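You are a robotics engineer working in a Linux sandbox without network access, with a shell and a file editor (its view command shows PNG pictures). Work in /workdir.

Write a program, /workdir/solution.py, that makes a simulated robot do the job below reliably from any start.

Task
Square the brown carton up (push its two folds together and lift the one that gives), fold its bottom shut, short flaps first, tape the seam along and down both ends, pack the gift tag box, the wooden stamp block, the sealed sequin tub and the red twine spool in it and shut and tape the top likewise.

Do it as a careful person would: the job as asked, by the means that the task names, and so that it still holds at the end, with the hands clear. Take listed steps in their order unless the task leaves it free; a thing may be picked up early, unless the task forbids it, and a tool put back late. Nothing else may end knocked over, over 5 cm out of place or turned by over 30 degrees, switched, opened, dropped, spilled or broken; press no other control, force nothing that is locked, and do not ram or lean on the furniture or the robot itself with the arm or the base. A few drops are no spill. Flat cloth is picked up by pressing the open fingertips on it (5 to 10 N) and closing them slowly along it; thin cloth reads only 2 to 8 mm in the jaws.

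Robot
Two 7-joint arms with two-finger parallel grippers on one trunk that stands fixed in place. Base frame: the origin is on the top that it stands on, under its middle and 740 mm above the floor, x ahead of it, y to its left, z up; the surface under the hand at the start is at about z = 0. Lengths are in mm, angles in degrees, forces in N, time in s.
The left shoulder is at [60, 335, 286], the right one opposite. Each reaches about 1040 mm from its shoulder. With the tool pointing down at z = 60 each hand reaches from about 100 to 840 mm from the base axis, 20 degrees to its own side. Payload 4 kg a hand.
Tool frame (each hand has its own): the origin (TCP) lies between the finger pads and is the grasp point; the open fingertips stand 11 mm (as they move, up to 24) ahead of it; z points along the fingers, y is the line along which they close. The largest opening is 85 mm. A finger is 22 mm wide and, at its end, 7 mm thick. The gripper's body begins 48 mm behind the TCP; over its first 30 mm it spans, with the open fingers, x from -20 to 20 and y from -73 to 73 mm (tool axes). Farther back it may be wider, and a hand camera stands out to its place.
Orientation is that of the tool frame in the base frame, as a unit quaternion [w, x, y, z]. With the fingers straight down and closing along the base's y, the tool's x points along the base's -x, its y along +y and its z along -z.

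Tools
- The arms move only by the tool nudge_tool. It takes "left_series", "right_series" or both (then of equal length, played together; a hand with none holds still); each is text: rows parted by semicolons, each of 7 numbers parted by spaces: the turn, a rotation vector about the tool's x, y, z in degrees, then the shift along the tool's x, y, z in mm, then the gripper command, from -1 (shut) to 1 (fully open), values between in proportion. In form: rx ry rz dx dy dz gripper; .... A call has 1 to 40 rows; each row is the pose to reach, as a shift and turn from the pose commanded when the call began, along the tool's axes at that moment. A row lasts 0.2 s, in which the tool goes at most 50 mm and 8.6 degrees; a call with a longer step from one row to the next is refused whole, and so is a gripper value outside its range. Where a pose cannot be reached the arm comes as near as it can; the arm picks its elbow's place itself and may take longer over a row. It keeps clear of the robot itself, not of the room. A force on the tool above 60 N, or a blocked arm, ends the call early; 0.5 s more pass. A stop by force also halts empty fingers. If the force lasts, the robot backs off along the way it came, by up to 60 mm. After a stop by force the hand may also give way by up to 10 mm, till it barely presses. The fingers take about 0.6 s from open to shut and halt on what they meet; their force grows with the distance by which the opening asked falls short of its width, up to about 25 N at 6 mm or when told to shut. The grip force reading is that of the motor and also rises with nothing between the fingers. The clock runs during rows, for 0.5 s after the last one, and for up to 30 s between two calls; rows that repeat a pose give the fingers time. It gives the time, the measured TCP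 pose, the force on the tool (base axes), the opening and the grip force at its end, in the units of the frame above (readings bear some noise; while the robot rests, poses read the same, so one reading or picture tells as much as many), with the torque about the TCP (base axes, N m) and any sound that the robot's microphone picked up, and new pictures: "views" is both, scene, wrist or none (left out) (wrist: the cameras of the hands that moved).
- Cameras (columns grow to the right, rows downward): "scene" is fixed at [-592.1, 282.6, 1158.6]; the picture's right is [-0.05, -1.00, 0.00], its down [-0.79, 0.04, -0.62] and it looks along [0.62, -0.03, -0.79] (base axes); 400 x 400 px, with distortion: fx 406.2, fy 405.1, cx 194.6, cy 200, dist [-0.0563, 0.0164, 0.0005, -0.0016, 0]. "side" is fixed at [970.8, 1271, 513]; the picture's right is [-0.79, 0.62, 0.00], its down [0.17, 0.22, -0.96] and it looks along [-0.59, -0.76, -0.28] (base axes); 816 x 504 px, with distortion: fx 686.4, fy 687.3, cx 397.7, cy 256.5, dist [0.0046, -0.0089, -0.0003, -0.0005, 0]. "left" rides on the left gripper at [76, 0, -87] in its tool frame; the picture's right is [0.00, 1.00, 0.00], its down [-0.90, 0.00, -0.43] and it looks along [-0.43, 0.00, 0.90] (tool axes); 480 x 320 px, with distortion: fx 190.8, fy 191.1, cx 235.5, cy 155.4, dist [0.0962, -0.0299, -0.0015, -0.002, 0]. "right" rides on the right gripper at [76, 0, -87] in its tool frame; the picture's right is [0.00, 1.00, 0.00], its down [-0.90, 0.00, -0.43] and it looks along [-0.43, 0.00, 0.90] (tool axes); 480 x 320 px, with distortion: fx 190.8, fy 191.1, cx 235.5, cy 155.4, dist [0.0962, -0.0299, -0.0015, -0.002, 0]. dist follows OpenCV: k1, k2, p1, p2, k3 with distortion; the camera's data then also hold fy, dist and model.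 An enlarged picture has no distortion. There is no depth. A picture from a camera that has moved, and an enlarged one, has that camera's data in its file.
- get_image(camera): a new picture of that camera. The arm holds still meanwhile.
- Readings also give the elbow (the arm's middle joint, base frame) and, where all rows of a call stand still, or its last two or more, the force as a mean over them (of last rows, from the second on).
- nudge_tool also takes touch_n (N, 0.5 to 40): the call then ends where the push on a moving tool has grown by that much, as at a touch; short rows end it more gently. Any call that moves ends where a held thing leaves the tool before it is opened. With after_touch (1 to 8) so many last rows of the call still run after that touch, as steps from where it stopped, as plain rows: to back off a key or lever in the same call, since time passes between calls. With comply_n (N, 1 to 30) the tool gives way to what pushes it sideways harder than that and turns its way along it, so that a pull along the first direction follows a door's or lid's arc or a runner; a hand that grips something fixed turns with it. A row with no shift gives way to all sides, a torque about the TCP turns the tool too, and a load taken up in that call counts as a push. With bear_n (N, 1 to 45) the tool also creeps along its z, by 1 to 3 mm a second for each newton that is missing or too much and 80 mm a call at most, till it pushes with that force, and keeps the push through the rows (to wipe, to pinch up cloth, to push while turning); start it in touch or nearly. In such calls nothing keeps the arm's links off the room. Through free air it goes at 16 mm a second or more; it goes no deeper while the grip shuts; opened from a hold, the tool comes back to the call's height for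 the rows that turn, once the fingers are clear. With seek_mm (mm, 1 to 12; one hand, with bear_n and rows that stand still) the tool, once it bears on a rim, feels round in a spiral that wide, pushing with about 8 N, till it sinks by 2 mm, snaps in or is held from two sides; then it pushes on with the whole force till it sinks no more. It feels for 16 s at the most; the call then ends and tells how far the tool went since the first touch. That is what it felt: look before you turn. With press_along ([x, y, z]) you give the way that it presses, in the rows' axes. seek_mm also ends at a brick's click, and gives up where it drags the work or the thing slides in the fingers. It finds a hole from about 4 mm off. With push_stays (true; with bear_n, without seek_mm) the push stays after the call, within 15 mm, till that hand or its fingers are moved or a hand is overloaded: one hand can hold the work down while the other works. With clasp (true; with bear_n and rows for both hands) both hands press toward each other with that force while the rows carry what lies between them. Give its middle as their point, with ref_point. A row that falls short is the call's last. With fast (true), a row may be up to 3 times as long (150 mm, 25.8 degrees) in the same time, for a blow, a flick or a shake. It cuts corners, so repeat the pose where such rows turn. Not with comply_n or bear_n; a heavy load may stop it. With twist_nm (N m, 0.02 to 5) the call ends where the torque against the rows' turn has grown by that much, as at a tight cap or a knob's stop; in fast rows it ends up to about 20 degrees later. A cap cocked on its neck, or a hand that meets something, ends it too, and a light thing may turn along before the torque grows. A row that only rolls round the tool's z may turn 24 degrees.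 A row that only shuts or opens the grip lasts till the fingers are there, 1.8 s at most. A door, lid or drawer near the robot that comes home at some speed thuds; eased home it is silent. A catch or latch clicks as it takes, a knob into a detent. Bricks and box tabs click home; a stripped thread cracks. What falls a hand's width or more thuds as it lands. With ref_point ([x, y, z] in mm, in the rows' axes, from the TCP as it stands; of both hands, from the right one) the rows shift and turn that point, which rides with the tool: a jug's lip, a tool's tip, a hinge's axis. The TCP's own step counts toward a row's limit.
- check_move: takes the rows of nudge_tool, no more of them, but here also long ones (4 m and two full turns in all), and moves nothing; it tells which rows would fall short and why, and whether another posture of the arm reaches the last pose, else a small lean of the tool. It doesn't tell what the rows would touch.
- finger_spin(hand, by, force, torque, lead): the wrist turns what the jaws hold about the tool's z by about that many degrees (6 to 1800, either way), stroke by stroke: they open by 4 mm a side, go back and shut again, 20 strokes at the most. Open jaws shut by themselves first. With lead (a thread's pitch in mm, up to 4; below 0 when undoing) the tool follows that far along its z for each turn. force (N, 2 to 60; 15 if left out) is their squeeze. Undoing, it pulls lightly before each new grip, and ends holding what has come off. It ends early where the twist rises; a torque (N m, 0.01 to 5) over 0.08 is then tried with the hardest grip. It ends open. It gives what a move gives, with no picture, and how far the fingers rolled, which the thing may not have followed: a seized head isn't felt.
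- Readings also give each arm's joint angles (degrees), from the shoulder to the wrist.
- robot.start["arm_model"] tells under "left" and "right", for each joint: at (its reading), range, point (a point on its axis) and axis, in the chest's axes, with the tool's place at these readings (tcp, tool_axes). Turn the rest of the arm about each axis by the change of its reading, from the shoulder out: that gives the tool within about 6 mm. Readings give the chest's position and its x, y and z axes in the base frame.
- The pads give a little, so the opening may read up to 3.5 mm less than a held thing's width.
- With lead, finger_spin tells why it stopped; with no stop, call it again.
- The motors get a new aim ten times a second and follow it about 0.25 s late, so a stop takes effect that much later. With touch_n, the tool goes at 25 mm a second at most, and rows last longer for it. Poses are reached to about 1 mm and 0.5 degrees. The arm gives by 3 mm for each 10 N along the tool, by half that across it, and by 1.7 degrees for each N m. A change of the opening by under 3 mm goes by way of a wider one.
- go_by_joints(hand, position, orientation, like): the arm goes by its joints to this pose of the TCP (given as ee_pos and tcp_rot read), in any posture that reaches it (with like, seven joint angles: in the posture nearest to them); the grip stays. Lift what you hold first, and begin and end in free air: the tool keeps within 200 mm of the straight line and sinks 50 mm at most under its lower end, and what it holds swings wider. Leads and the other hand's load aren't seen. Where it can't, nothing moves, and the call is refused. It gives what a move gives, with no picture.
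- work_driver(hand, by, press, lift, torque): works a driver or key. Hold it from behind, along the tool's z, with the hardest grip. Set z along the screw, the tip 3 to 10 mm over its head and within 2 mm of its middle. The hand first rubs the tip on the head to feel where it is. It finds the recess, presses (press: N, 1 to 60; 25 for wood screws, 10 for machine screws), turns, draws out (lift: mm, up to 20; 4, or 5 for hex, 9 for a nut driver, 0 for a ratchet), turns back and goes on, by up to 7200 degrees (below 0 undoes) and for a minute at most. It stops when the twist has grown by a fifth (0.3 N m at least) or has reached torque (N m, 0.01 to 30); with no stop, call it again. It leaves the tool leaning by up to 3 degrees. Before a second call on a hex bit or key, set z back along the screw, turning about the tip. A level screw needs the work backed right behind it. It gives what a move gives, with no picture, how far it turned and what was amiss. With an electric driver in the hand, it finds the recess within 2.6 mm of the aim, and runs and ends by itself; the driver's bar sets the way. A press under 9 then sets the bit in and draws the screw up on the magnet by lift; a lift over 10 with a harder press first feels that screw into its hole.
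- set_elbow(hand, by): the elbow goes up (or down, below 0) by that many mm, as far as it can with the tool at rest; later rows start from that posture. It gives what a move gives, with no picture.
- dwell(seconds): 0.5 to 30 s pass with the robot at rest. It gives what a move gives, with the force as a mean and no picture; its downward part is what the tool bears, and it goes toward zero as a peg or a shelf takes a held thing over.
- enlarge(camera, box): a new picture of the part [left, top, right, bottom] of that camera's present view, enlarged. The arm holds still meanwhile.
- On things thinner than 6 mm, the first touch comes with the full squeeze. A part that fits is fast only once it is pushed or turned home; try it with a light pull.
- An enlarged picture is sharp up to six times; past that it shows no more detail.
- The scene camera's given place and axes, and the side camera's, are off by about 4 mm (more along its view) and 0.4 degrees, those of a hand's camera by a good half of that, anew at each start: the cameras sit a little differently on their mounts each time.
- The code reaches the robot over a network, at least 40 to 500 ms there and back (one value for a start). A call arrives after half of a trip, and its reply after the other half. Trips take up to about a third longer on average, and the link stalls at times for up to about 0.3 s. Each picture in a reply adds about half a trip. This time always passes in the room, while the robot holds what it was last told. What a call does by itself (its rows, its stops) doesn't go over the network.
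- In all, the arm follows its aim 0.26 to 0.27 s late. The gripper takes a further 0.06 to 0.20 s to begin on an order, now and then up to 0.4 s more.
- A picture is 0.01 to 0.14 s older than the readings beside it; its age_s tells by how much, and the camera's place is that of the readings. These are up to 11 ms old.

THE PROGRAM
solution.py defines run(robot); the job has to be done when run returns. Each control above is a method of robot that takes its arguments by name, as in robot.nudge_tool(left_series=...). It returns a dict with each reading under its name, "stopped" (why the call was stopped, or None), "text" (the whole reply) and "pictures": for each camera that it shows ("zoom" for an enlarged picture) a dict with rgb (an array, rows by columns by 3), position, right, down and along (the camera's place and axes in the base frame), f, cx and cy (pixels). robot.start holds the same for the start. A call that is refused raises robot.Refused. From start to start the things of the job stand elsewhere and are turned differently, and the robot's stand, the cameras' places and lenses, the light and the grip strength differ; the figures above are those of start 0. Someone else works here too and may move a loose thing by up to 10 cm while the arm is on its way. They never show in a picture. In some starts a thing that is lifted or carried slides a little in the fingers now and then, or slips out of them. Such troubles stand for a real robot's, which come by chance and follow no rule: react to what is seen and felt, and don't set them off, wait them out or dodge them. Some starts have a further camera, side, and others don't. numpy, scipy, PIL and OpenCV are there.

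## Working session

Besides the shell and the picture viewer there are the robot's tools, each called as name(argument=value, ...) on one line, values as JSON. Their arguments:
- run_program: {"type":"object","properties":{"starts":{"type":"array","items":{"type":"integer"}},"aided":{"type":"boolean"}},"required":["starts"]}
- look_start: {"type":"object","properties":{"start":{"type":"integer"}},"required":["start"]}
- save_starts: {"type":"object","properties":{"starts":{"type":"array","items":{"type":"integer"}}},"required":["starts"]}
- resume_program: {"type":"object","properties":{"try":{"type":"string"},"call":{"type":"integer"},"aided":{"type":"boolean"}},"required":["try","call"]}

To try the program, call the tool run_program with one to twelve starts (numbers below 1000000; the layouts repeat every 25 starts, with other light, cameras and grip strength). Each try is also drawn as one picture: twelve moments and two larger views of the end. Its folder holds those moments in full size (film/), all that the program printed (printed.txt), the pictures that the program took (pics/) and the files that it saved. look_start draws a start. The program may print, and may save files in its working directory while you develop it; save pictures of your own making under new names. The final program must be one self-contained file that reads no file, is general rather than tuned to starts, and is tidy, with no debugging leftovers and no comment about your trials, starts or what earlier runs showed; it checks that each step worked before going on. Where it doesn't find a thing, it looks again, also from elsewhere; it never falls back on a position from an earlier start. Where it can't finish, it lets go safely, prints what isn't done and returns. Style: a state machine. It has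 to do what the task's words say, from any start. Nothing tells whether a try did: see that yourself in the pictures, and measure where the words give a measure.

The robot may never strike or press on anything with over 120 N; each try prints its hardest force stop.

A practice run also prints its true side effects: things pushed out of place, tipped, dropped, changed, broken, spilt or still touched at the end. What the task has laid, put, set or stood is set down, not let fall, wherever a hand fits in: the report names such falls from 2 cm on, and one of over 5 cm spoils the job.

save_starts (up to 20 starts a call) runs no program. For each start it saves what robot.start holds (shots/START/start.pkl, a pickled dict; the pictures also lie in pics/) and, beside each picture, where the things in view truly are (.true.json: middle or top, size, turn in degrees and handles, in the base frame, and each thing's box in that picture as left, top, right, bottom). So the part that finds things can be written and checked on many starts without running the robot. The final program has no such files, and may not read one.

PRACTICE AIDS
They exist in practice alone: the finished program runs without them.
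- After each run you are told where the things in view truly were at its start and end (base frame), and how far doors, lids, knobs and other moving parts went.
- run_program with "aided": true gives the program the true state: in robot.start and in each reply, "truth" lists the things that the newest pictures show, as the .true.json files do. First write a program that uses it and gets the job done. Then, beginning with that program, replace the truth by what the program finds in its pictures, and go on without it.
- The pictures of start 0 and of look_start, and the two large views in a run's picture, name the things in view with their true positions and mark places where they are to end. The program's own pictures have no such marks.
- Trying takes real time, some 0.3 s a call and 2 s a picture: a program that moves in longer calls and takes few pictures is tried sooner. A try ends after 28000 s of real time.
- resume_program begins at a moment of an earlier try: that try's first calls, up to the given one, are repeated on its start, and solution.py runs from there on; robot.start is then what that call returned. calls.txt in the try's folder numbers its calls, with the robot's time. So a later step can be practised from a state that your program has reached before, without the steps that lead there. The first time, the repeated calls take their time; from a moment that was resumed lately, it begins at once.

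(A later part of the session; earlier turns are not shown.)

```bash
cd /workdir && sed -n 430,780p src/g_job.py
```

```text
        rig, lie, spot = self.rig, GUN_TURNED[self.side], self.gun_place(hand, self.side, self.hold)
        if not spot:
            raise NoWay('there is no room for the tape gun')
        ways, tipped = [way[::-1] for way in gun_lifts(spot, lie, self.hold)], bool(self.side)
        later = [self.bench.block(*BENCH, (-200, -25), 'bench')] * tipped
        *down, grip = rig.choose(hand, ways, enough=15, least=-30, ignoring=('other arm',), later=later)
        self.reach(hand, down + [grip] * tipped, later=later)
        rig.go(hand, *down[1:], mm=20)
        rig.go(hand, shifted(grip, UP * -50), touch_n=3 if tipped else 5)
        hand.load, hand.weight, self.hold, self.gun, self.lie = None, 0.0, None, spot, lie
        rig.grip(hand, 52)
        away = shifted(hand.pose, hand.pose[1][:, 2] * -70 * tipped)
        rig.go(hand, away, shifted(away, UP * 110), mm=20 if tipped else 45)
        self.furnish()


# ---------------------------------------------------------------------------------------------- the job

class Job(Worker):
    """The state machine. Each state is a method that returns the name of the next one."""

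    # How often a state may be entered before the job has got any further.
    VISITS = collections.defaultdict(lambda: 8, review=32, survey=4, seek_gun=4, seek_item=3)

    def __init__(self, robot):
        super().__init__(robot)
        self.done = []
        self.tilt, self.aside, self.former = 0, None, None
        self.strokes, self.unchecked = 0, False

    def run(self, state='survey'):
        visits = collections.Counter()
        while state:
            stage = state, self.stance, len(self.done)
            visits[stage] += 1
            if visits[stage] > self.VISITS[state]:
                state = 'give_up'
            try:
                state = self.enter(state)
            except Trouble as trouble:
                print(f'{state}: {trouble}')
                state = 'recover'

    def enter(self, state):
        return getattr(self, state)()

    def to_pack(self):
        return [item for item in self.goods.values() if item.name not in self.done]

    def leaflet_in_way(self):
        places = [STATION.outline(*STANDING)] + ([self.tray_home.outline(*TRAY)] if 'top' in self.done else [])
        return any(apart(place, self.leaflet.outline(*LEAFLET))
                   < min(apart(place, self.leaflet_goal.outline(*LEAFLET)) - 10, 40) for place in places)

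    # ------------------------------------------------------------------ states: deciding and recovering

    def review(self):
        """Sees what has come of the carton, and names the step that is due."""
        if self.hold:
            return 'put_gun_down'
        if self.left.load is not None:
            return 'stow'
        if not self.leaflet:
            return 'survey'
        if self.stance in STANCES and 'top' not in self.done:
            self.look_at_carton(self.former)
            self.former = None
        if self.leaflet_in_way():
            return 'shift_leaflet'
        if not self.gun:
            return 'seek_gun'
        step = self.due()
        astray = step != 'take_gun' and not self.gun.near(self.gun_rest or self.gun_home, 30, 15)
        return 'bring_gun' if astray or side_up(self.lie) else step

    def due(self):
        if 'top' in self.done:
            return 'make_way'
        if self.unchecked:
            return 'check_tape'
        if self.stance == 'flat':
            return 'clear_tray'
        if self.stance not in SHUTTING or SHUTTING[self.stance] in self.done:
            return 'roll'
        if not self.carton.near(STATION, 22, 9):
            return 'centre_carton'
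        if self.stance == 'upright' and self.to_pack():
            return 'seek_item' if self.lost else 'pick'
        if min(self.flaps[:2]) < 55:
            return 'splay_long' if 3.5 < max(self.flaps[2:]) < 30 else 'fold_short'
        return 'fold_long' if min(self.flaps[2:]) < 35 else 'take_gun'

    def recover(self):
        """After trouble: gets the hands clear, and sees whether the leaflet still stands where it did."""
        for hand in (self.left, self.right):
            if hand.load is not None and hand.width < EMPTY:
                self.lost = Spot(hand.measured[0] + hand.measured[1] @ hand.load[:, :3].mean(0), 0)
                hand.load, hand.weight, self.hold = None, 0.0, None
            self.back_off(hand)
        if self.leaflet and self.left.load is None and self.right.load is None:
            self.look_at_leaflet()
        return 'review'

    def give_up(self):
        """Sets down what the hands hold, takes them clear and tells what is left."""
        for hand in (self.left, self.right):
            try:
                if hand.weight:
                    self.lay_gun(hand)
                elif hand.load is not None:
                    self.rig.go(hand, shifted(hand.pose, -UP * hand.pose[0][2]), touch_n=4)
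                    hand.load = None
                self.back_off(hand)
            except Trouble as trouble:
                print(f'giving up: {trouble}')
        steps_left = [text for step, text in STEPS.items() if step not in self.done]
        print('Not done:', '; '.join(steps_left))

    def finish(self):
        self.rest(self.left)
        self.rest(self.right)
        print('The carton is packed, shut and taped.')

    # ------------------------------------------------------------------ states: getting ready

    def survey(self):
        """Finds the bench, then the leaflet, the flat carton and the tray on it."""
        left, feet = self.left, vec(self.left.chain.base, self.right.chain.base)
        self.furnish()
        self.rise(left, max(0, 380 - left.pose[0][2]))
        if not self.bench:
            views = self.views_of(feet[0] + vec(360, 90, 0), 530, left, 100)
            self.bench = self.look('bench', views, lambda sight: find_bench(sight, feet)).spot
            self.furnish()
        middle = self.bench.moved(np.mean(BENCH[0]), np.mean(BENCH[1]))
        views = self.views_of(middle.at(y=90), 520, left, middle.yaw + 90) + self.views_round(middle.moved(y=-10))
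        seen = {}

        def find(sight):
            for name, finder in (('leaflet', find_leaflet), ('carton', find_sleeve)):
                seen[name] = seen.get(name) or finder(sight, middle, 330)
            return all(seen.values())

        self.look('leaflet and the carton', views, find)
        self.leaflet, self.carton = seen['leaflet'].spot, seen['carton'].spot
        self.leaflet_goal = leaflet_place(self.leaflet)
        self.furnish()
        return 'review'

    def shift_leaflet(self):
        """Pinches the leaflet's board and slides it to where it leaves room for the work."""
        rig, leaflet, goal = self.rig, self.leaflet, self.leaflet_goal
        choices = [[(grip[0] - grip[1][:, 2] * 48, grip[1], 44), grip, end, shifted(end, end[1][:, 2] * -48)]
                   for grip, end in zip(leaflet_grips(leaflet), leaflet_grips(goal))]
        options = [(hand, rig.best(hand, choices, least=4, ignoring=('leaflet', 'other arm')))
                   for hand in (self.right, self.left)]
        hand, number = next((option for option in options if option[1] is not None), (None, None))
        if hand is None:
            raise NoWay('no hand can take hold of the leaflet')
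        _, grip, end, away = choices[number]
        self.reach(hand, choices[number], ignoring=('leaflet',))
        if rig.go(hand, grip, touch_n=3):
            raise Trouble('the fingers land on the leaflet')
        rig.grip(hand, SHUT)
        print('board', hand.width, hand.force)  # dev
        rig.go(hand, end, mm=6, deg=2)
        print('board', hand.width, hand.force)  # dev
        rig.grip(hand, 44)
        rig.go(hand, away, mm=15)
        self.leaflet = goal
        self.furnish()
        self.look_at_leaflet()
        return 'review'

    def seek_gun(self):
        views = self.views_of(self.lost.centre, 390) if self.lost else []
        self.look_for_gun(views + self.views_round(self.lost or self.bench.moved(BENCH[0][0])))
        self.gun_home, self.lost = self.gun_home or self.gun, None
        return 'review'

    def clear_tray(self):
        """Slides the tray out of the way of the work, until it is seen to be."""
        tray = self.look_at_tray(ITEMS)
        self.tray_home = self.tray_home or tray
        goal = self.floor.parking(tray, self.carton)
        if goal.near(tray, 25, 8):
            return 'place_flat'
        self.slide_tray(goal)
        return 'clear_tray'

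    def place_flat(self):
        """Slides the flat carton to where there is room to open it, until it is seen to be there."""
        flat = self.look_at_sleeve((0, 30, 55, 80) if self.opened > 8 else (0,))
        if self.leaflet_in_way():
            return 'shift_leaflet'
        goal = self.floor.flat_place()
        if self.opened > 8 or flat.near(goal, 18, 4) and apart(flat.outline(*FLAT), self.floor.leaflet) > 5:
            return 'square_up'
        way = self.floor.way(FLAT, flat, goal, [self.tray.outline(*TRAY)])
        points = (-60, 0), (-160, 0), (20, 0), (70, 0), (0, -70), (0, 70), (70, -70), (-160, -70), (-160, 70)
        self.drag((self.right, self.left), way, [(x, y, 8) for x, y in points])
        return 'place_flat'

    # ------------------------------------------------------------------ states: the carton

    def square_up(self):
        """Pushes the folds together, lifts the one that gives and folds the carton past square, as it springs back."""
        rig, left, right, flat = self.rig, self.left, self.right, self.carton
        slide = np.clip(flat.local(STATION.at(x=55))[0], -135, 0)
        ajar = self.opened * (self.opened > 8)
        route = [(ajar, 0, 0), (40, 0, 0), (58, 20, .2 * slide), (90, 38, .4 * slide),
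                 (FOLD_PAST, FOLD_PAST - 88, slide)]
        if ajar:
            route[1:] = [(ajar + 24, 3, 0), *[stage for stage in route if stage[0] > ajar + 34]]
        lowering = [fold_poses(flat, 116, tipped, slide)[0] for tipped in sweep(34, 1, 3)]
        start = fold_poses(flat, *route[0])
        over = [shifted(pose, flat.x * side * 14 + UP * 130) for pose, side in zip(start, (1, -1))]
        end = lowering[-1], shifted(fold_poses(flat, 116, 36, slide)[1], flat.x * -50)
        self.reach_both(dict(zip((left, right), zip(over, *[fold_poses(flat, *stage) for stage in route], end))))
        self.feel_bench(left, shifted(start[0], flat.x * 14))
        if ajar:
            rig.go(right, shifted(start[1], flat.x * -14), mm=15)
        else:
            self.feel_bench(right, shifted(start[1], flat.x * -14))
        rig.go(left, shifted(left.pose, flat.x * -14), mm=6)
        if not rig.go(right, shifted(right.pose, flat.x * 40), touch_n=2 if ajar else 6):
            raise Trouble('the fingertips do not meet the fold')
        flat, self.opened = flat.moved(x=BITE), 45

        def follow(*corners):
            stages = np.concatenate([np.linspace(a, b, int(np.abs(np.subtract(b, a)).max() / 4) + 2)[1:]
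                                     for a, b in zip(corners, corners[1:])])
            rig.move(dict(zip((left, right), zip(*[fold_poses(flat, *stage, BITE) for stage in stages]))))

        if not ajar:
            low = right.pose
            rig.go(right, *[low] * 10, shifted(low, UP * 54), mm=3, bear_n=33, press_along=(flat.x @ low[1]).tolist())
            follow((22, 0, 0), route[1])
            if -right.force @ flat.x > 24:
                raise Trouble('the fold did not give')
            del route[0]
        self.carton = flat.moved(x=slide / 2)
        follow(*route)
        if -right.force @ flat.x < 3:
            raise Trouble('the carton has slipped from between the hands')
        rig.wait(6)
        follow(route[-1], (116, 36, slide))
        lowering = [shifted(pose, flat.x * BITE) for pose in lowering]
        rig.move({left: lowering, right: steps(right.pose, shifted(right.pose, flat.x * -50), len(lowering))})
        rig.go(left, shifted(left.pose, flat.x * 25 + UP * 15), shifted(left.pose, flat.x * 60 + UP * 180), mm=25)
        self.carton = flat.moved(x=slide)
        return 'check_square'

    def check_square(self):
        self.rig.scenery['carton'] = carton_solids(self.carton, 'tube')
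        sleeve = self.look_at_sleeve((88, 60))
        print('opened', self.opened)  # dev
        if self.opened < 66:
            return 'square_up'
        self.carton, self.stance = sleeve.moved(x=-SHORT_WALL / 2 * cos(self.opened)), 'tube'
        self.done.append('square')
        self.furnish()
        return 'roll'

    def roll(self):
        """Turns the carton on by a quarter turn about its length."""
        stances = list(STANCES)
        after = stances[stances.index(self.stance) + 1]
        former, self.former = (self.stance, (90,) * 4 if self.stance == 'bottom up' else (0,) * 4), (after, (0,) * 4)
        self.carry_carton(after)
        self.stance, self.flaps, self.former = after, (0,) * 4, former
        self.furnish()
        return 'review'

    def centre_carton(self):
        self.carry_carton(self.stance)
        self.furnish()
        return 'review'

    def splay_long(self):
        """Bends the long flaps outward a little, so that the short ones pass between them."""
        carton, middle = self.carton, STANCES[self.stance][0]
        for hand, side, angle in zip((self.left, self.right), (1, -1), self.flaps[2:]):
            orientations = [leaning(heading(carton.yaw + lean), 12 * side, camera=heading(carton.yaw + camera))
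                            for lean, camera in itertools.product((0, 60), (90, -90))]
            choices = [edge_poses(carton, middle, side, x * side, orientation, angle, -12)
                       for x, orientation in itertools.product((30, 60), orientations)]
            above, *poses = self.rig.choose(hand, [[shifted(poses[0], UP * 40), *poses] for poses in choices],
                                            ignoring=('carton', 'other arm'), enough=12)
            self.reach(hand, [above, *poses], ignoring=('carton',))
            self.draw_flap(hand, poses)
            self.rise(hand, 50)
        self.look_at_carton()
        return 'fold_short'

    def fold_short(self):
        """Folds both short flaps in at once, so that the carton stays where it is."""
        rig, hands = self.rig, (self.left, self.right)
        carton, middle, last = self.carton, STANCES[self.stance][0], SHORT_FLAP_PAST[self.stance]
        paths = {}
        for hand, side in zip(hands, (1, -1)):
            choices = [short_flap_poses(carton, middle, side, spin, last) for spin in (0, 45, -45, 90, -90)]
            choices = [[shifted(poses[0], UP * 70), *poses] for poses in choices]
            paths[hand] = rig.choose(hand, choices, ignoring=('carton', 'other arm'))
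        self.reach_both(paths, ('carton',))
        jammed = rig.move(paths, mm=20, touch_n=12)
        if not jammed:
            rig.wait(7)
            self.flaps = (81, 81, *self.flaps[2:])
        rig.move({hand: [shifted(hand.pose, UP * up + carton.x * side * out) for up, out in ((50, 15), (120, 90))]
                  for hand, side in zip(hands, (1, -1))}, mm=20)
        if jammed:
            self.look_at_carton()
        return 'splay_long' if jammed else 'review'

    def fold_long(self):
        """The left hand holds the short flaps down till the right has folded a long flap over them; then the other."""
        rig, left, right = self.rig, self.left, self.right
        carton, middle, back = self.carton, STANCES[self.stance][0], self.flaps[3]
        standing = back < 35
        choices = []
        for x, lean, camera in itertools.product((-55, -75), (-115, -150), (-90, 90)):
            orientation = leaning(heading(carton.yaw + lean), 16, camera=heading(carton.yaw + camera))
            edge = edge_poses(carton, middle, -1, x, orientation, back, 42) if standing else []
            over = long_flap_poses(carton, middle, -1, x, orientation, 55 if standing else 35, 68)
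            choices.append([shifted([*edge, *over][0], UP * 40), *edge, *over])
        poses = rig.choose(right, choices, ignoring=('carton', 'other arm'), enough=12)
        if standing:
            above, astride = astride_pose(carton, middle, 105), astride_pose(carton, middle, -10)
            posture, _ = rig.pair({left: [above, astride, astride], right: [*poses[:2], poses[-1]]}, ('carton',))
            self.reach(left, [above, astride], ignoring=('carton',), like=posture)
            rig.go(left, astride_pose(carton, middle, 45))
            rig.go(left, astride, mm=10)
            poses = rig.choose(right, choices, ignoring=('carton',), enough=12)
            rig.travel(right, poses, ignoring=('carton', 'other hand'))
            self.draw_flap(right, poses[1:-4])
        else:
            self.reach(right, poses, ignoring=('carton',))
        rig.go(right, *poses[-4 if standing else 1:], mm=6)
        self.flaps = (*self.flaps[:3], 53)
        if standing:
            self.rise(left, 115)
        x = carton.local(right.pose[0] + right.pose[1][:, 2] * tip_reach(SHUT))[0]
        rig.go(right, *long_flap_poses(carton, middle, -1, x, right.pose[1], 70, 92))
        self.press(right, -UP, 12, 2)
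        front = long_flap_poses(carton, middle, 1, -5, leaning(carton.x, 25), min(self.flaps[2], 45) - 26, 92)
        rig.travel(left, [shifted(front[0], UP * 55), *front], ignoring=('carton', 'other hand'))
        rig.go(left, *front, mm=20)
        self.flaps = 81, 81, 53, 53
        self.press(left, -UP, 8, 2)
        rig.wait(5)
```

```bash
cd /workdir && sed -n 780,1020p src/g_job.py
```

```text
        rig.wait(5)
        rig.move({hand: [shifted(hand.pose, UP * 30 + carton.y * side * 25),
                         shifted(hand.pose, UP * 100 + (carton.x * 50 + carton.y * 25) * side)]
                  for hand, side in ((left, 1), (right, -1))}, mm=20)
        return 'review'

    # ------------------------------------------------------------------ states: taping

    def stroke_tilt(self, hold):
        """How far back the tape gun has to tilt for the left arm to run it over the carton, or None if it cannot."""
        strokes = [stroke_poses(self.carton, STANCES[self.stance][0] + LID, tilt, hold) for tilt in range(9)]
        return self.rig.best(self.left, strokes, enough=9, least=0, ignoring=('carton', 'other arm'),
                             like=STROKE_POSTURES, shape=np.r_[hand_balls(HANDLE[0]), gun_in_hand(hold)])

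    def take_gun(self):
        """The left hand takes the tape gun up, once it lies within its reach."""
        if self.stroke_tilt(GUN_GRIP) is None:
            return 'centre_carton'
        if not self.within_reach(self.left, self.gun):
            if not self.within_reach(self.left, self.gun_rest or self.gun_home):
                self.gun_rest = self.floor.nearest_free(GUN, HANDOVER, self.work_area())
            return 'bring_gun'
        self.look_at_gun(self.left)
        if side_up(self.lie):
            return 'bring_gun'
        self.lift_gun(self.left)
        return 'hold_seam'

    def bring_gun(self):
        """Takes the tape gun up to lay it where it belongs, within the other hand's reach, or the right way up."""
        goal = self.gun_rest or self.gun_home
        hands = sorted((self.left, self.right), key=lambda hand: not self.within_reach(hand, goal))
        self.look_at_gun(hands[0])
        grasp = self.gun_grasp(hands)
        if not grasp:
            raise NoWay('no hand can take the tape gun up')
        self.lift_gun(*grasp)
        return 'put_gun_down'

    def hold_seam(self):
        """The left hand brings the gun to the carton, and the right one presses both long flaps down."""
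        rig, hand = self.rig, self.right
        carton, lid = self.look_at_carton(), STANCES[self.stance][0] + LID
        self.tilt = self.stroke_tilt(self.hold)
        if self.tilt is None:
            return 'put_gun_down'
        stroke = stroke_poses(carton, lid, self.tilt, self.hold)
        print('tilt', self.tilt)  # dev
        self.reach(self.left, stroke, ignoring=('carton',), like=STROKE_POSTURES)
        if self.gun_has_slid(self.left):
            return 'hold_seam'
        choices = [[seam_pose(carton, lid + 100, OPEN), seam_pose(carton, lid, 30),
                    *[aside_pose(carton, lid + height, lean, turn) for height in (25, 0)]]
                   for lean, turn in ((25, 0), (25, 30), (25, 60), (20, 45), (20, 70))]
        later = [self.left.chain.swept(self.left.chain.through(self.left.q, stroke[:-1]), self.left.shape())]
        poses = rig.choose(hand, choices, enough=10, ignoring=('carton', 'other arm'), later=later)
        self.aside = poses[-1]
        rig.travel(hand, poses, ignoring=('carton', 'other arm'), later=later)
        rig.go(hand, seam_pose(carton, lid + 55, OPEN))
        rig.go(hand, *[seam_pose(carton, lid + height, opening)
                       for height, opening in zip(np.linspace(50, -4, 12), np.linspace(OPEN, 34, 12))])
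        self.hold_down(hand, 24)
        return 'tape'

    def tape(self):
        """Runs the gun up one end wall, along the seam and down the other end wall, and cuts the tape."""
        rig, left, right, carton = self.rig, self.left, self.right, self.carton
        lid = STANCES[self.stance][0] + LID
        wall, top = HALF_LENGTH + ROLLER_RADIUS, lid + ROLLER_RADIUS

        def roller(*points, **options):
            return rig.go(left, *[roller_pose(carton, *point, self.tilt, self.hold) for point in points], **options)

        rig.heard.clear()
        roller((-wall - 14, lid - TAIL, -30))
        if not roller((-wall + 16, lid - TAIL, -30), touch_n=3):
            raise Trouble('the roller does not meet the carton')
        near = (left.pose[0] - roller_pose(carton, 0, lid - TAIL, -30, self.tilt, self.hold)[0]) @ carton.x
        touch = near
        near += self.press(left, carton.x, 8, .8)
        print('wall', touch, near)  # dev
        roller((near, lid - 5, -30), (near, top, -26), (near + 9, top, -22), mm=5, deg=2)
        top -= self.press(left, -UP, 10, 3.5)
        roller((-65, top, -10), mm=5, deg=2)
        print('top', top - lid, rig.heard)  # dev
        if 'rip' not in rig.heard:
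            raise Trouble('the tape does not take')

        rig.go(right, shifted(right.measured, UP * 25), shifted(self.aside[:2], UP * 25))
        rig.grip(right, SHUT)
        rig.go(right, shifted(self.aside, UP * -6), mm=8)
        self.hold_down(right, 24)

        far = near + 2 * wall - 6
        roller((0, top, 0), mm=8, deg=3)
        rig.elbow_to(left, STROKE_ELBOW)
        roller((50, top, 10), (far - 14, top, 40), mm=8, deg=3)
        roller((far - 3, top, 45), (far, lid, 48), (far - 3, lid - 8, 48), mm=4, deg=3)
        far -= 3
        far -= self.press(left, -carton.x, 9, .9)
        print('far', far, rig.heard)  # dev
        roller((far, lid - TAIL, 48), mm=5)
        roller((far + 3, lid - TAIL, 32), deg=3)
        roller((far + 45, lid - 35, 35), (far + 70, lid + 50, 35), mm=20)
        print(rig.heard)  # dev
        rig.go(right, shifted(right.pose, UP * 25), shifted(right.pose, UP * 80 - carton.x * 70))
        self.flaps, self.strokes, self.unchecked = (81, 81, 90, 90), self.strokes + 1, True
        self.reach(left, [roller_pose(carton, -150, lid + 70, -15, self.tilt, self.hold)], like=STROKE_POSTURES)
        return 'put_gun_down'

    def put_gun_down(self):
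        hand = self.left if self.left.weight else self.right
        self.lay_gun(hand)
        self.look_at_gun(hand)
        return 'review'

    def check_tape(self):
        """Looks at each end of the carton: the tape has to lie along the seam and down the end wall."""
        carton, lid = self.carton, STANCES[self.stance][0] + LID
        sound = min(self.flaps[2:]) > 75
        for hand, side in ((self.left, 1), (self.right, -1)):
            corner = carton.at(side * HALF_LENGTH, 0, lid)
            seam = carton.place([(side * x, 0, lid + 2) for x in range(0, 105, 8)])
            tail = carton.place([(side * (HALF_LENGTH + 2), 0, lid - down) for down in range(8, 37, 4)])
            poses = [view_from(corner, distance, carton.yaw + 90 - side * turn, lean)
                     for lean, turn, distance in itertools.product((30, 20), (90, 65, 115), (250, 200))]
            sight = self.look('end of the carton', [(hand, corner, poses)], lambda sight: sight)
            print('taped', side, [taped(sight, points, carton.y * 48) for points in (seam, tail)])  # dev
            sound = sound and all(taped(sight, points, carton.y * 48) for points in (seam, tail))
        self.unchecked = False
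        if not sound:
            print(f'check_tape: the tape is not seen all along the {SHUTTING[self.stance]} seam and down its ends')
        if sound or self.strokes > 2 and min(self.flaps[2:]) > 75:
            self.done.append(SHUTTING[self.stance])
            self.strokes, self.gun_rest = 0, None if 'top' in self.done else self.gun_rest
        return 'review'

    # ------------------------------------------------------------------ states: packing and tidying

    def seek_item(self):
        """Looks for the next thing, which has fallen or is not where it was. If it fell into the carton, it stays."""
        item, inside = next(item for item in ITEMS if item.name not in self.done), self.carton.outline(*STANDING)
        others = inside, self.gun.outline(*GUN), self.leaflet.outline((-200, 200), (-55, 90))

        def possible(point):
            return self.bench.local(point)[:2].max() < -15 and all(apart(disc(point, 1), other) > 0 for other in others)

        def seen(views):
            return self.look(item.name, views, lambda sight: find_fallen(sight, item, possible))

        over_carton = apart(disc(self.lost.centre, 10), inside) < 0
        views = self.views_of(self.lost.centre, 400)[:2] + self.views_round(self.lost)[:1 if over_carton else None]
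        try:
            found, _ = seen(views)
            found, self.goods[item.name] = seen(self.views_of(found.spot.at(z=40), 300))
            self.items[item.name] = found.spot
        except Trouble:
            if not over_carton:
                raise
            self.done.append(item.name)
        self.lost = None
        self.furnish()
        return 'review'

    def pick(self):
        """Takes the next thing up from the tray."""
        rig, hand, item = self.rig, self.left, self.to_pack()[0]
        guess = self.lost = self.items.get(item.name) or self.tray
        views = self.views_of(guess.at(z=item.size[2]), 260, hand)
        spot = self.look(item.name, views, lambda sight: find_item(sight, item, guess, 200)).spot
        self.items[item.name] = spot
        self.furnish()
        opening, names = item.size[1] + 16, tuple(self.items)
        others = [solid for name in ('carton', *names) if name != item.name for solid in rig.scenery[name]]
        facing = bearing(packing_poses(self.carton, item, item.place)[0][1][:, 0])
        sides = sorted(spot.yaw + np.arange(0, 360, item.symmetry or 30), key=lambda side: abs(wrap(side - facing)))
        grips = [(*item.grip(Spot(spot.centre, side), TRAY_FLOOR), opening) for side in sides]
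        grips.sort(key=lambda grip: -min(8, hand_room(grip, opening, others)) // 2)
        above, grip = rig.choose(hand, [[shifted(grip, UP * 110), grip] for grip in grips], ignoring=names, enough=12)
        self.reach(hand, [above, grip], ignoring=names)
        seen = find_item(rig.sight(hand), item, spot)
        if not seen or not seen.spot.near(spot, 8):
            return 'pick'
        grip = shifted(grip, (seen.spot.centre - spot.centre) * .7)
        rig.go(hand, shifted(grip, UP * 55))
        if rig.go(hand, grip, touch_n=6) and hand.pose[0][2] > grip[0][2] + 7:
            raise Trouble(f'the fingers land on something beside the {item.name}')
        rig.grip(hand, SHUT)
        print('width', hand.width)  # dev
        if abs(hand.width - item.size[1]) > 6:
            raise Trouble(f'the {item.name} is not in the fingers')
        hand.load, self.lost = item.in_hand(), None
        del self.items[item.name]
        self.furnish()
        rig.go(hand, above[:2], mm=25)
        return 'stow'

    def stow(self):
        """Sets the thing that the left hand holds down in the carton."""
        rig, hand, item = self.rig, self.left, self.to_pack()[0]
        for place in (item.place, item.place, *[x for x in (-70, 70, -20, 20) if abs(x) + item.size[0] / 2 < 100]):
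            over, inside, near, down = packing_poses(self.carton, item, place)
            self.reach(hand, [over, inside, near, down], ignoring=('carton',), shape=hand_balls(item.size[1]))
            lowest = shifted(down, UP * -(14 + item.support))
            touched = rig.go(hand, inside, near, touch_n=6) or rig.go(hand, lowest, touch_n=4)
            print('set', touched, hand.measured[0][2] - down[0][2])  # dev
            if touched and hand.measured[0][2] - item.hold[2] + item.size[2] < CEILING:
                break
            rig.go(hand, shifted(hand.pose, UP * 20), over, mm=25)
            self.look_at_carton()
        else:
            raise Trouble(f'the {item.name} does not come to stand')
        hand.load = None
        rig.grip(hand, item.size[1] + 12)
        rig.go(hand, shifted(hand.pose, UP * 45), inside, over, mm=25)
        self.done.append(item.name)
        return 'review'

    def make_way(self):
        """Slides the finished carton off the tray's own place, until it is seen to be."""
        carton, tray = self.look_at_carton(), self.tray.outline(*TRAY)
        goal = self.floor.nearest_free(STANDING, carton, [hull(np.r_[tray, self.tray_home.outline(*TRAY)])])
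        if goal.near(carton, 8, 8):
            return 'return_tray'
        way = self.floor.way(STANDING, carton, goal, [tray, *self.floor.posts])
        self.drag((self.left, self.right), way, [(x, 0, 2 * LID + 3) for x in (0, 40, -40)])
        return 'make_way'

    def return_tray(self):
        if self.look_at_tray([]).near(self.tray_home, 15, 8):
            self.done.append('tidy')
            return 'finish'
        self.slide_tray(self.tray_home)
        return 'return_tray'


def run(robot):
    Job(robot).run()
```

```bash
cd /workdir && cat src/c_rig.py
```

```text
# ---------------------------------------------------------------------------------------------- moving the arms

class Hand:
    """One arm and its gripper: what was last read, what was last asked for and what it carries."""

    def __init__(self, name, start):
        self.name, self.chain, self.eye = name, Chain(start, name), Eye()
        self.load, self.weight = None, 0.0
        self.read(start)
        self.pose, self.opening = self.measured, min(self.width, OPEN)
        if name in start['pictures']:
            self.eye.sight(start['pictures'][name], self.measured, self.width)

    def read(self, reply):
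        w, x, y, z = reply[self.name + '_tcp_rot']
        self.measured = vec(*reply[self.name + '_ee_pos']), Rotation.from_quat([x, y, z, w]).as_matrix()
        self.force = vec(*reply[self.name + '_contact_force']) + UP * self.weight
        self.width = reply[self.name + '_width']
        self.q = vec(*reply[self.name + '_joint angles'])

    def shape(self, opening=None):
        balls = hand_balls(self.width if opening is None else opening)
        return balls if self.load is None else np.r_[balls, self.load]

    def usual(self, q):
        """Which postures lie on the one side of the wrist or shoulder that this arm works on."""
        return q[:, 5] > -5 if self.name == 'left' else (q[:, 1] < 0) & (q[:, 2] < 0)


class Rig:
    """Both arms, moved by absolute poses. A pose is (position, orientation) or (position, orientation, opening)."""

    def __init__(self, robot):
        self.robot = robot
        self.left, self.right = Hand('left', robot.start), Hand('right', robot.start)
        self.scenery, self.bench = {}, None
        self.heard = []
        self.rng = np.random.default_rng(0)

    def call(self, control, **arguments):
        try:
            reply = getattr(self.robot, control)(**arguments)
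        except self.robot.Refused as refusal:
            raise NoWay(f'{control} was refused: {refusal}') from None
        if 'left_ee_pos' in reply:
            self.left.read(reply)
            self.right.read(reply)
        for sounds in re.findall(r'heard: (.*)', reply['text']):
            self.heard += re.findall(r'[a-z]+', sounds)
        return reply

    def wait(self, seconds):
        self.call('dwell', seconds=seconds)

    def sight(self, hand):
        picture = self.call('get_image', camera=hand.name)['pictures'][hand.name]
        return hand.eye.sight(picture, hand.measured, hand.width)

    def move(self, paths, mm=45, deg=8, **options):
        """Takes each hand through its poses, in step and along straight lines. Tells whether a touch ended it."""
        while True:
            rows = self.rows(paths, mm, deg)
            total = len(next(iter(rows.values())))
            done, touched = self.play({hand: series[:40] for hand, series in rows.items()}, options)
            if touched or done == total:
                return touched
            paths = {hand: series[done:] for hand, series in rows.items()}

    def go(self, hand, *poses, **options):
        return self.move({hand: poses}, **options)

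    def grip(self, hand, opening):
        self.go(hand, (*hand.pose, opening), (*hand.pose, opening))

    def elbow_to(self, hand, height):
        self.call('set_elbow', hand=hand.name, by=float(height - hand.chain.forward(hand.q)[2][0, 3, 2]))

    @staticmethod
    def rows(paths, mm, deg):
        rows = {hand: [(*hand.pose, hand.opening)] for hand in paths}
        for poses in zip(*paths.values()):
            count = max(step_count(rows[hand][-1], pose, mm + 1e-6, deg + 1e-6) for hand, pose in zip(paths, poses))
            for series, pose in zip(rows.values(), poses):
                opening = pose[2] if len(pose) > 2 else series[-1][2]
                series += [(*step, opening) for step in steps(series[-1], pose, count)]
        return {hand: series[1:] for hand, series in rows.items()}

    def play(self, rows, options):
        """One call of the arms. Gives the number of rows that are done and whether a touch ended it."""
        def text(hand, row):
            position, orientation = hand.pose
            numbers = *turn_between(orientation, row[1]), *(row[0] - position) @ orientation, row[2] / OPEN * 2 - 1
            return ' '.join(f'{number:.3f}' for number in numbers)

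        series = {hand.name + '_series': ';'.join(text(hand, row) for row in rows[hand]) for hand in rows}
        reply = self.call('nudge_tool', **series, **options)
        stop, done = reply['stopped'] or '', len(next(iter(rows.values())))
        stop_row = re.search(r'stopped in row (\d+)', stop)
        if stop_row:
            done = min(done, int(stop_row[1]))
        short = any(float(mm) > 6 or float(deg) > 4
                    for mm, deg in re.findall(r'short by ([\d.]+) mm and ([\d.]+) deg', reply['text']))
        for hand in rows:
            *pose, hand.opening = rows[hand][done - 1]
            hand.pose = hand.measured if stop or short or norm(hand.force) < 2 else tuple(pose)
            if 'bear_n' in options and not stop:
                hand.pose = shifted(hand.measured, -GIVE * hand.force)
        if stop:
            self.left.pose, self.right.pose = self.left.measured, self.right.measured
        for hand in (self.left, self.right):
            emptied = hand.width < EMPTY or 'held thing left' in stop and hand.name + ' hand' in stop
            if hand.load is not None and emptied:
                raise Trouble('the load slipped out of the fingers')
        if stop and 'as much as was asked' not in stop and 'held thing left' not in stop:
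            raise Trouble(stop.split(';')[0])
        if short:
            raise NoWay('a pose is out of reach')
        return done, 'as much as was asked' in stop

    def other(self, hand):
        return self.right if hand is self.left else self.left

    def obstacles(self, hand, ignoring=()):
        """What the arm can meet. Where the hands work side by side, the 'other hand' alone may be ignored."""
        other = self.other(hand)
        solids = [*TRUNK, other.chain.pedestal, *sum(self.scenery.values(), [])]
        if 'other arm' not in ignoring:
            (centres,), radii = other.chain.balls(other.q, other.shape())
            solids += [Balls(centres[:WRIST], radii[:WRIST], 'other arm'),
                       Balls(centres[WRIST:], radii[WRIST:], 'other arm', slice(2, WRIST)),
                       Balls(centres[WRIST:], radii[WRIST:], 'other hand', slice(WRIST, None))]
        return [solid for solid in solids if solid.name not in ignoring]

    def rate(self, hand, poses, ignoring=(), shape=None, like=None, later=()):
        """Postures at the first pose, best first, each with the room that it keeps while it follows the rest."""
        chain, obstacles = hand.chain, [*self.obstacles(hand, ('bench', *ignoring)), *later]
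        if shape is None:
            shape = hand.shape(max((pose[2] for pose in poses if len(pose) > 2), default=None))
        q, there = chain.follow(poses[0], hand.q if like is None else like, 20)
        spread = chain.postures(poses[0]) if like is None else q[:0]
        first = q = np.r_[spread[hand.usual(spread)], q[there]]
        room = np.full(len(q), 50.0)
        for pose in track(poses):
            if not len(q):
                break
            q, there = chain.follow(pose, q, 5)
            room = np.minimum.reduce([room, chain.clearance(q, shape, obstacles), chain.slack(q) * 2.5])
            alive = there & (room > -30)
            q, first, room = q[alive], first[alive], room[alive]
        order = np.argsort(.08 * norm(first - hand.q, axis=1) - room)
        return [(first[i], room[i]) for i in order]

    def best(self, hand, choices, enough=20, least=-15, **options):
        """The number of the first list of poses that leaves enough room, else of the one that leaves most."""
        most, found = least, None
        for number, poses in enumerate(choices):
            room = max((room for _, room in self.rate(hand, poses, **options)), default=-math.inf)
            if room >= enough:
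                return number
            if room > most:
                most, found = room, number
        return found

    def choose(self, hand, choices, **options):
        number = self.best(hand, choices, **options)
        if number is None:
            raise NoWay(f'the {hand.name} hand cannot get there')
        return choices[number]

    def pair(self, paths, ignoring):
        """A posture for each arm at its first pose, such that both can follow the rest in step and stay apart."""
        firsts, rooms, ways = [], [], []
        for hand, poses in paths.items():
            rated = self.rate(hand, poses, (*ignoring, 'other arm'))[:30]
            if not rated:
                raise NoWay(f'the {hand.name} hand cannot get there')
            q, room = map(np.array, zip(*rated))
            firsts.append(q)
            rooms.append(room)
            way = [q := hand.chain.follow(pose, q, 8)[0] for pose in poses]
            ways.append([hand.chain.balls(q, hand.shape()) for q in way[::len(way) // 8 + 1] + way[-1:]])
        room = np.minimum.outer(*rooms)
        for (centres, radii), (others, other_radii) in zip(*ways):
            gaps = norm(centres[:, None, :, None] - others[:, None], axis=-1) - np.add.outer(radii, other_radii)
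            gaps[..., WRIST:, WRIST:] = math.inf
            room = np.minimum(room, gaps.min((2, 3)) - 15)
        costs = np.add.outer(*[.08 * norm(q - hand.q, axis=1) for hand, q in zip(paths, firsts)]) - room
        return [q[i] for q, i in zip(firsts, np.unravel_index(costs.argmin(), costs.shape))]

    def travel(self, hand, poses, **options):
        """Takes the hand round all obstacles to the first pose, in a posture that suits the poses after it.

        A load is carried by a short way, low, and over the bench rather than over the floor.
        """
        chain, obstacles, goals, loaded = hand.chain, self.obstacles(hand), [], hand.load is not None
        opening = poses[0][2] if len(poses[0]) > 2 else hand.opening
        shape = np.r_[hand.shape(), hand_balls(opening)[len(HAND_BALLS):]]
        rated = self.rate(hand, poses, **options)
        least = np.clip(max((room for _, room in rated), default=0) - 10, -12, 20)
        for goal, room in rated:
            if room >= least and all(np.abs(goal - other).max() > 25 for other in goals):
                goals.append(goal)
        extra = vec(*[10 * solid.name.startswith('other') for solid in obstacles], 0)

        def spare(q):
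            return (chain.gaps(q, shape, obstacles).min(2).T - margins).min(1)

        def carried(q):
            """Where the load is, and how far inside the bench's edges."""
            position, orientation, _, _ = chain.forward(q)
            middle = position + orientation @ hand.load[:, :3].mean(0)
            return middle, -self.bench.local(middle)[:, :2].max(1)

        def free(q):
            good = (spare(q) > 0) & (chain.forward(q)[0][:, 2] < 680) & (chain.slack(q) > slack)
            return good & (carried(q)[1] > inland) if loaded else good

        def cost(paths):
            middle, inside = (part.reshape(*paths.shape[:2], -1) for part in carried(paths.reshape(-1, 7)))
            toll = np.maximum(middle[:, 1:, 2], 130) / 200 + np.maximum(170 - inside[:, 1:, 0], 0) / 60
            joints = norm(np.diff(paths, axis=1), axis=2) ** 2 / 10 + np.maximum(8 - chain.slack(paths[:, 1:]), 0)
            return (joints + toll * norm(np.diff(middle, axis=1), axis=2)).sum(1)

        stages = [(16, 700, 60), (12, 2000, 30)] * loaded + [(22, 400, -1e3), (14, 1000, -1e3), (10, 4000, -1e3)]
        for (most, attempts, inland), goal in itertools.product(stages, goals[:4]):
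            ends = np.array([hand.q, goal])
            margins = np.minimum(most + extra, chain.gaps(ends, shape, obstacles).min((1, 2)) - 1)
            slack = min(1, *chain.slack(ends) - 1)
            inland = min(inland, *carried(ends)[1] - 5) if loaded else inland
            path = joint_path(hand.q, goal, free, chain.limits * .97, attempts, self.rng)
            if path:
                path = eased(path, free, cost, self.rng) if loaded else path
                return self.trace(hand, path, (*poses[0][:2], opening), lambda q: spare(q)[0] > -6)
        raise NoWay(f'no free way for the {hand.name} arm')

    def trace(self, hand, path, goal, safe):
        """Follows a path of postures by rows, and sets the elbow right wherever the rows would let it stray."""
        chain = hand.chain
        postures = np.concatenate([np.linspace(a, b, int(np.abs(b - a).max()) + 2)[1:] for a, b in zip(path, path[1:])])
        poses = [(*pose, goal[2]) for pose in zip(*chain.forward(postures)[:2])][:-1] + [goal]
        marks, last = [], hand.pose
        for i, pose in enumerate(poses):
            if i + 1 == len(poses) or step_count(last, poses[i + 1], 46, 8) > 1 or i - ([0] + marks)[-1] > 12:
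                marks.append(i)
                last = pose
        while marks:
            q, count = hand.q, 0
            for i in marks:
                q, there = chain.follow(poses[i], q, 6)
                stray = np.abs(q - postures[i]).max()
                if count and (not there[0] or stray > 30 or stray > 5 and (chain.slack(q)[0] < 4 or not safe(q))):
                    break
                count += 1
            self.go(hand, *[poses[i] for i in marks[:count]], mm=49, deg=8.5)
            i, marks = marks[count - 1], marks[count:]
            if np.abs(hand.q - postures[i]).max() > 6:
                x, y, z, w = Rotation.from_matrix(poses[i][1]).as_quat().tolist()
                self.call('go_by_joints', hand=hand.name, position=poses[i][0].tolist(), orientation=[w, x, y, z],
                          like=postures[i].tolist())
                hand.pose = hand.measured
```

```bash
cd /workdir && for r in runs/070_* runs/071_* runs/080_*; do echo -n "$r: "; grep -h "^set \|  set \| set " $r/printed.txt 2>/dev/null | awk '{printf "%s %.1f | ", $(NF-1), $NF}'; echo; done; ls /tmp/src_* ; ls runs/080_start142 | head -80
```

```text
runs/070_start100: 
runs/070_start101: 
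runs/070_start102: 
runs/070_start103: 
runs/070_start107: 
runs/070_start108: 
runs/070_start109: 
runs/070_start110: 
runs/070_start112: 
runs/070_start113: 
runs/070_start122: 
runs/070_start123: 
runs/071_start101: 
runs/071_start108: 
runs/071_start113: 
runs/071_start114: 
runs/071_start115: 
runs/071_start116: 
runs/071_start117: 
runs/071_start118: 
runs/071_start119: 
runs/071_start120: 
runs/071_start121: 
runs/071_start122: 
runs/080_start125: 
runs/080_start127: 
runs/080_start128: 
runs/080_start129: 
runs/080_start130: 
runs/080_start131: 
runs/080_start132: 
runs/080_start133: 
runs/080_start136: 
runs/080_start142: 
runs/080_start143: 
runs/080_start148: 
/tmp/src_0220:
a_geom.py
b_arm.py
c_rig.py
d_things.py
e_vision.py
f_moves.py
g_job.py

/tmp/src_067:
a_geom.py
b_arm.py
c_rig.py
d_things.py
e_vision.py
f_moves.py
g_job.py

/tmp/src_1530:
a_geom.py
b_arm.py
c_rig.py
d_things.py
f_moves.py
g_job.py

/tmp/src_1600:
a_geom.py
b_arm.py
c_rig.py
d_things.py
f_moves.py
g_job.py

/tmp/src_2150:
a_geom.py
b_arm.py
c_rig.py
d_things.py
e_vision.py
f_moves.py
g_job.py

/tmp/src_old:
a_geom.py
b_arm.py
c_rig.py
d_things.py
e_vision.py
f_moves.py
g_job.py
calls.txt
film
film.png
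log.txt
mem000_survey.pkl
mem007_review.pkl
mem007_seek_gun.pkl
mem014_clear_tray.pkl
mem014_review.pkl
mem025_clear_tray.pkl
mem027_place_flat.pkl
mem039_place_flat.pkl
mem044_square_up.pkl
mem063_check_square.pkl
mem068_roll.pkl
mem081_review.pkl
mem084_fold_short.pkl
mem091_review.pkl
mem093_fold_long.pkl
mem124_review.pkl
mem126_take_gun.pkl
mem134_hold_seam.pkl
mem147_tape.pkl
mem178_put_gun_down.pkl
mem187_review.pkl
mem196_check_tape.pkl
mem200_review.pkl
mem202_roll.pkl
mem221_review.pkl
mem228_roll.pkl
mem244_review.pkl
mem247_pick.pkl
mem255_stow.pkl
mem262_review.pkl
mem265_pick.pkl
mem273_stow.pkl
mem279_review.pkl
mem282_pick.pkl
mem291_stow.pkl
mem297_review.pkl
mem299_pick.pkl
mem307_stow.pkl
mem312_review.pkl
mem314_fold_short.pkl
mem321_splay_long.pkl
mem340_fold_short.pkl
mem349_splay_long.pkl
mem366_fold_short.pkl
mem373_splay_long.pkl
mem390_fold_short.pkl
mem398_splay_long.pkl
mem416_fold_short.pkl
mem424_splay_long.pkl
mem443_fold_short.pkl
mem451_splay_long.pkl
mem470_fold_short.pkl
mem477_splay_long.pkl
mem496_fold_short.pkl
mem503_splay_long.pkl
mem523_give_up.pkl
pics
printed.txt
solution.py
start.pkl
w003_survey.pkl
w007_survey.pkl
w014_seek_gun.pkl
w018_clear_tray.pkl
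w027_clear_tray.pkl
w032_place_flat.pkl
w044_place_flat.pkl
w068_check_square.pkl
w077_roll.pkl
w084_review.pkl
w093_review.pkl
w126_review.pkl
w129_take_gun.pkl
w139_hold_seam.pkl
w143_hold_seam.pkl
w148_tape.pkl
```

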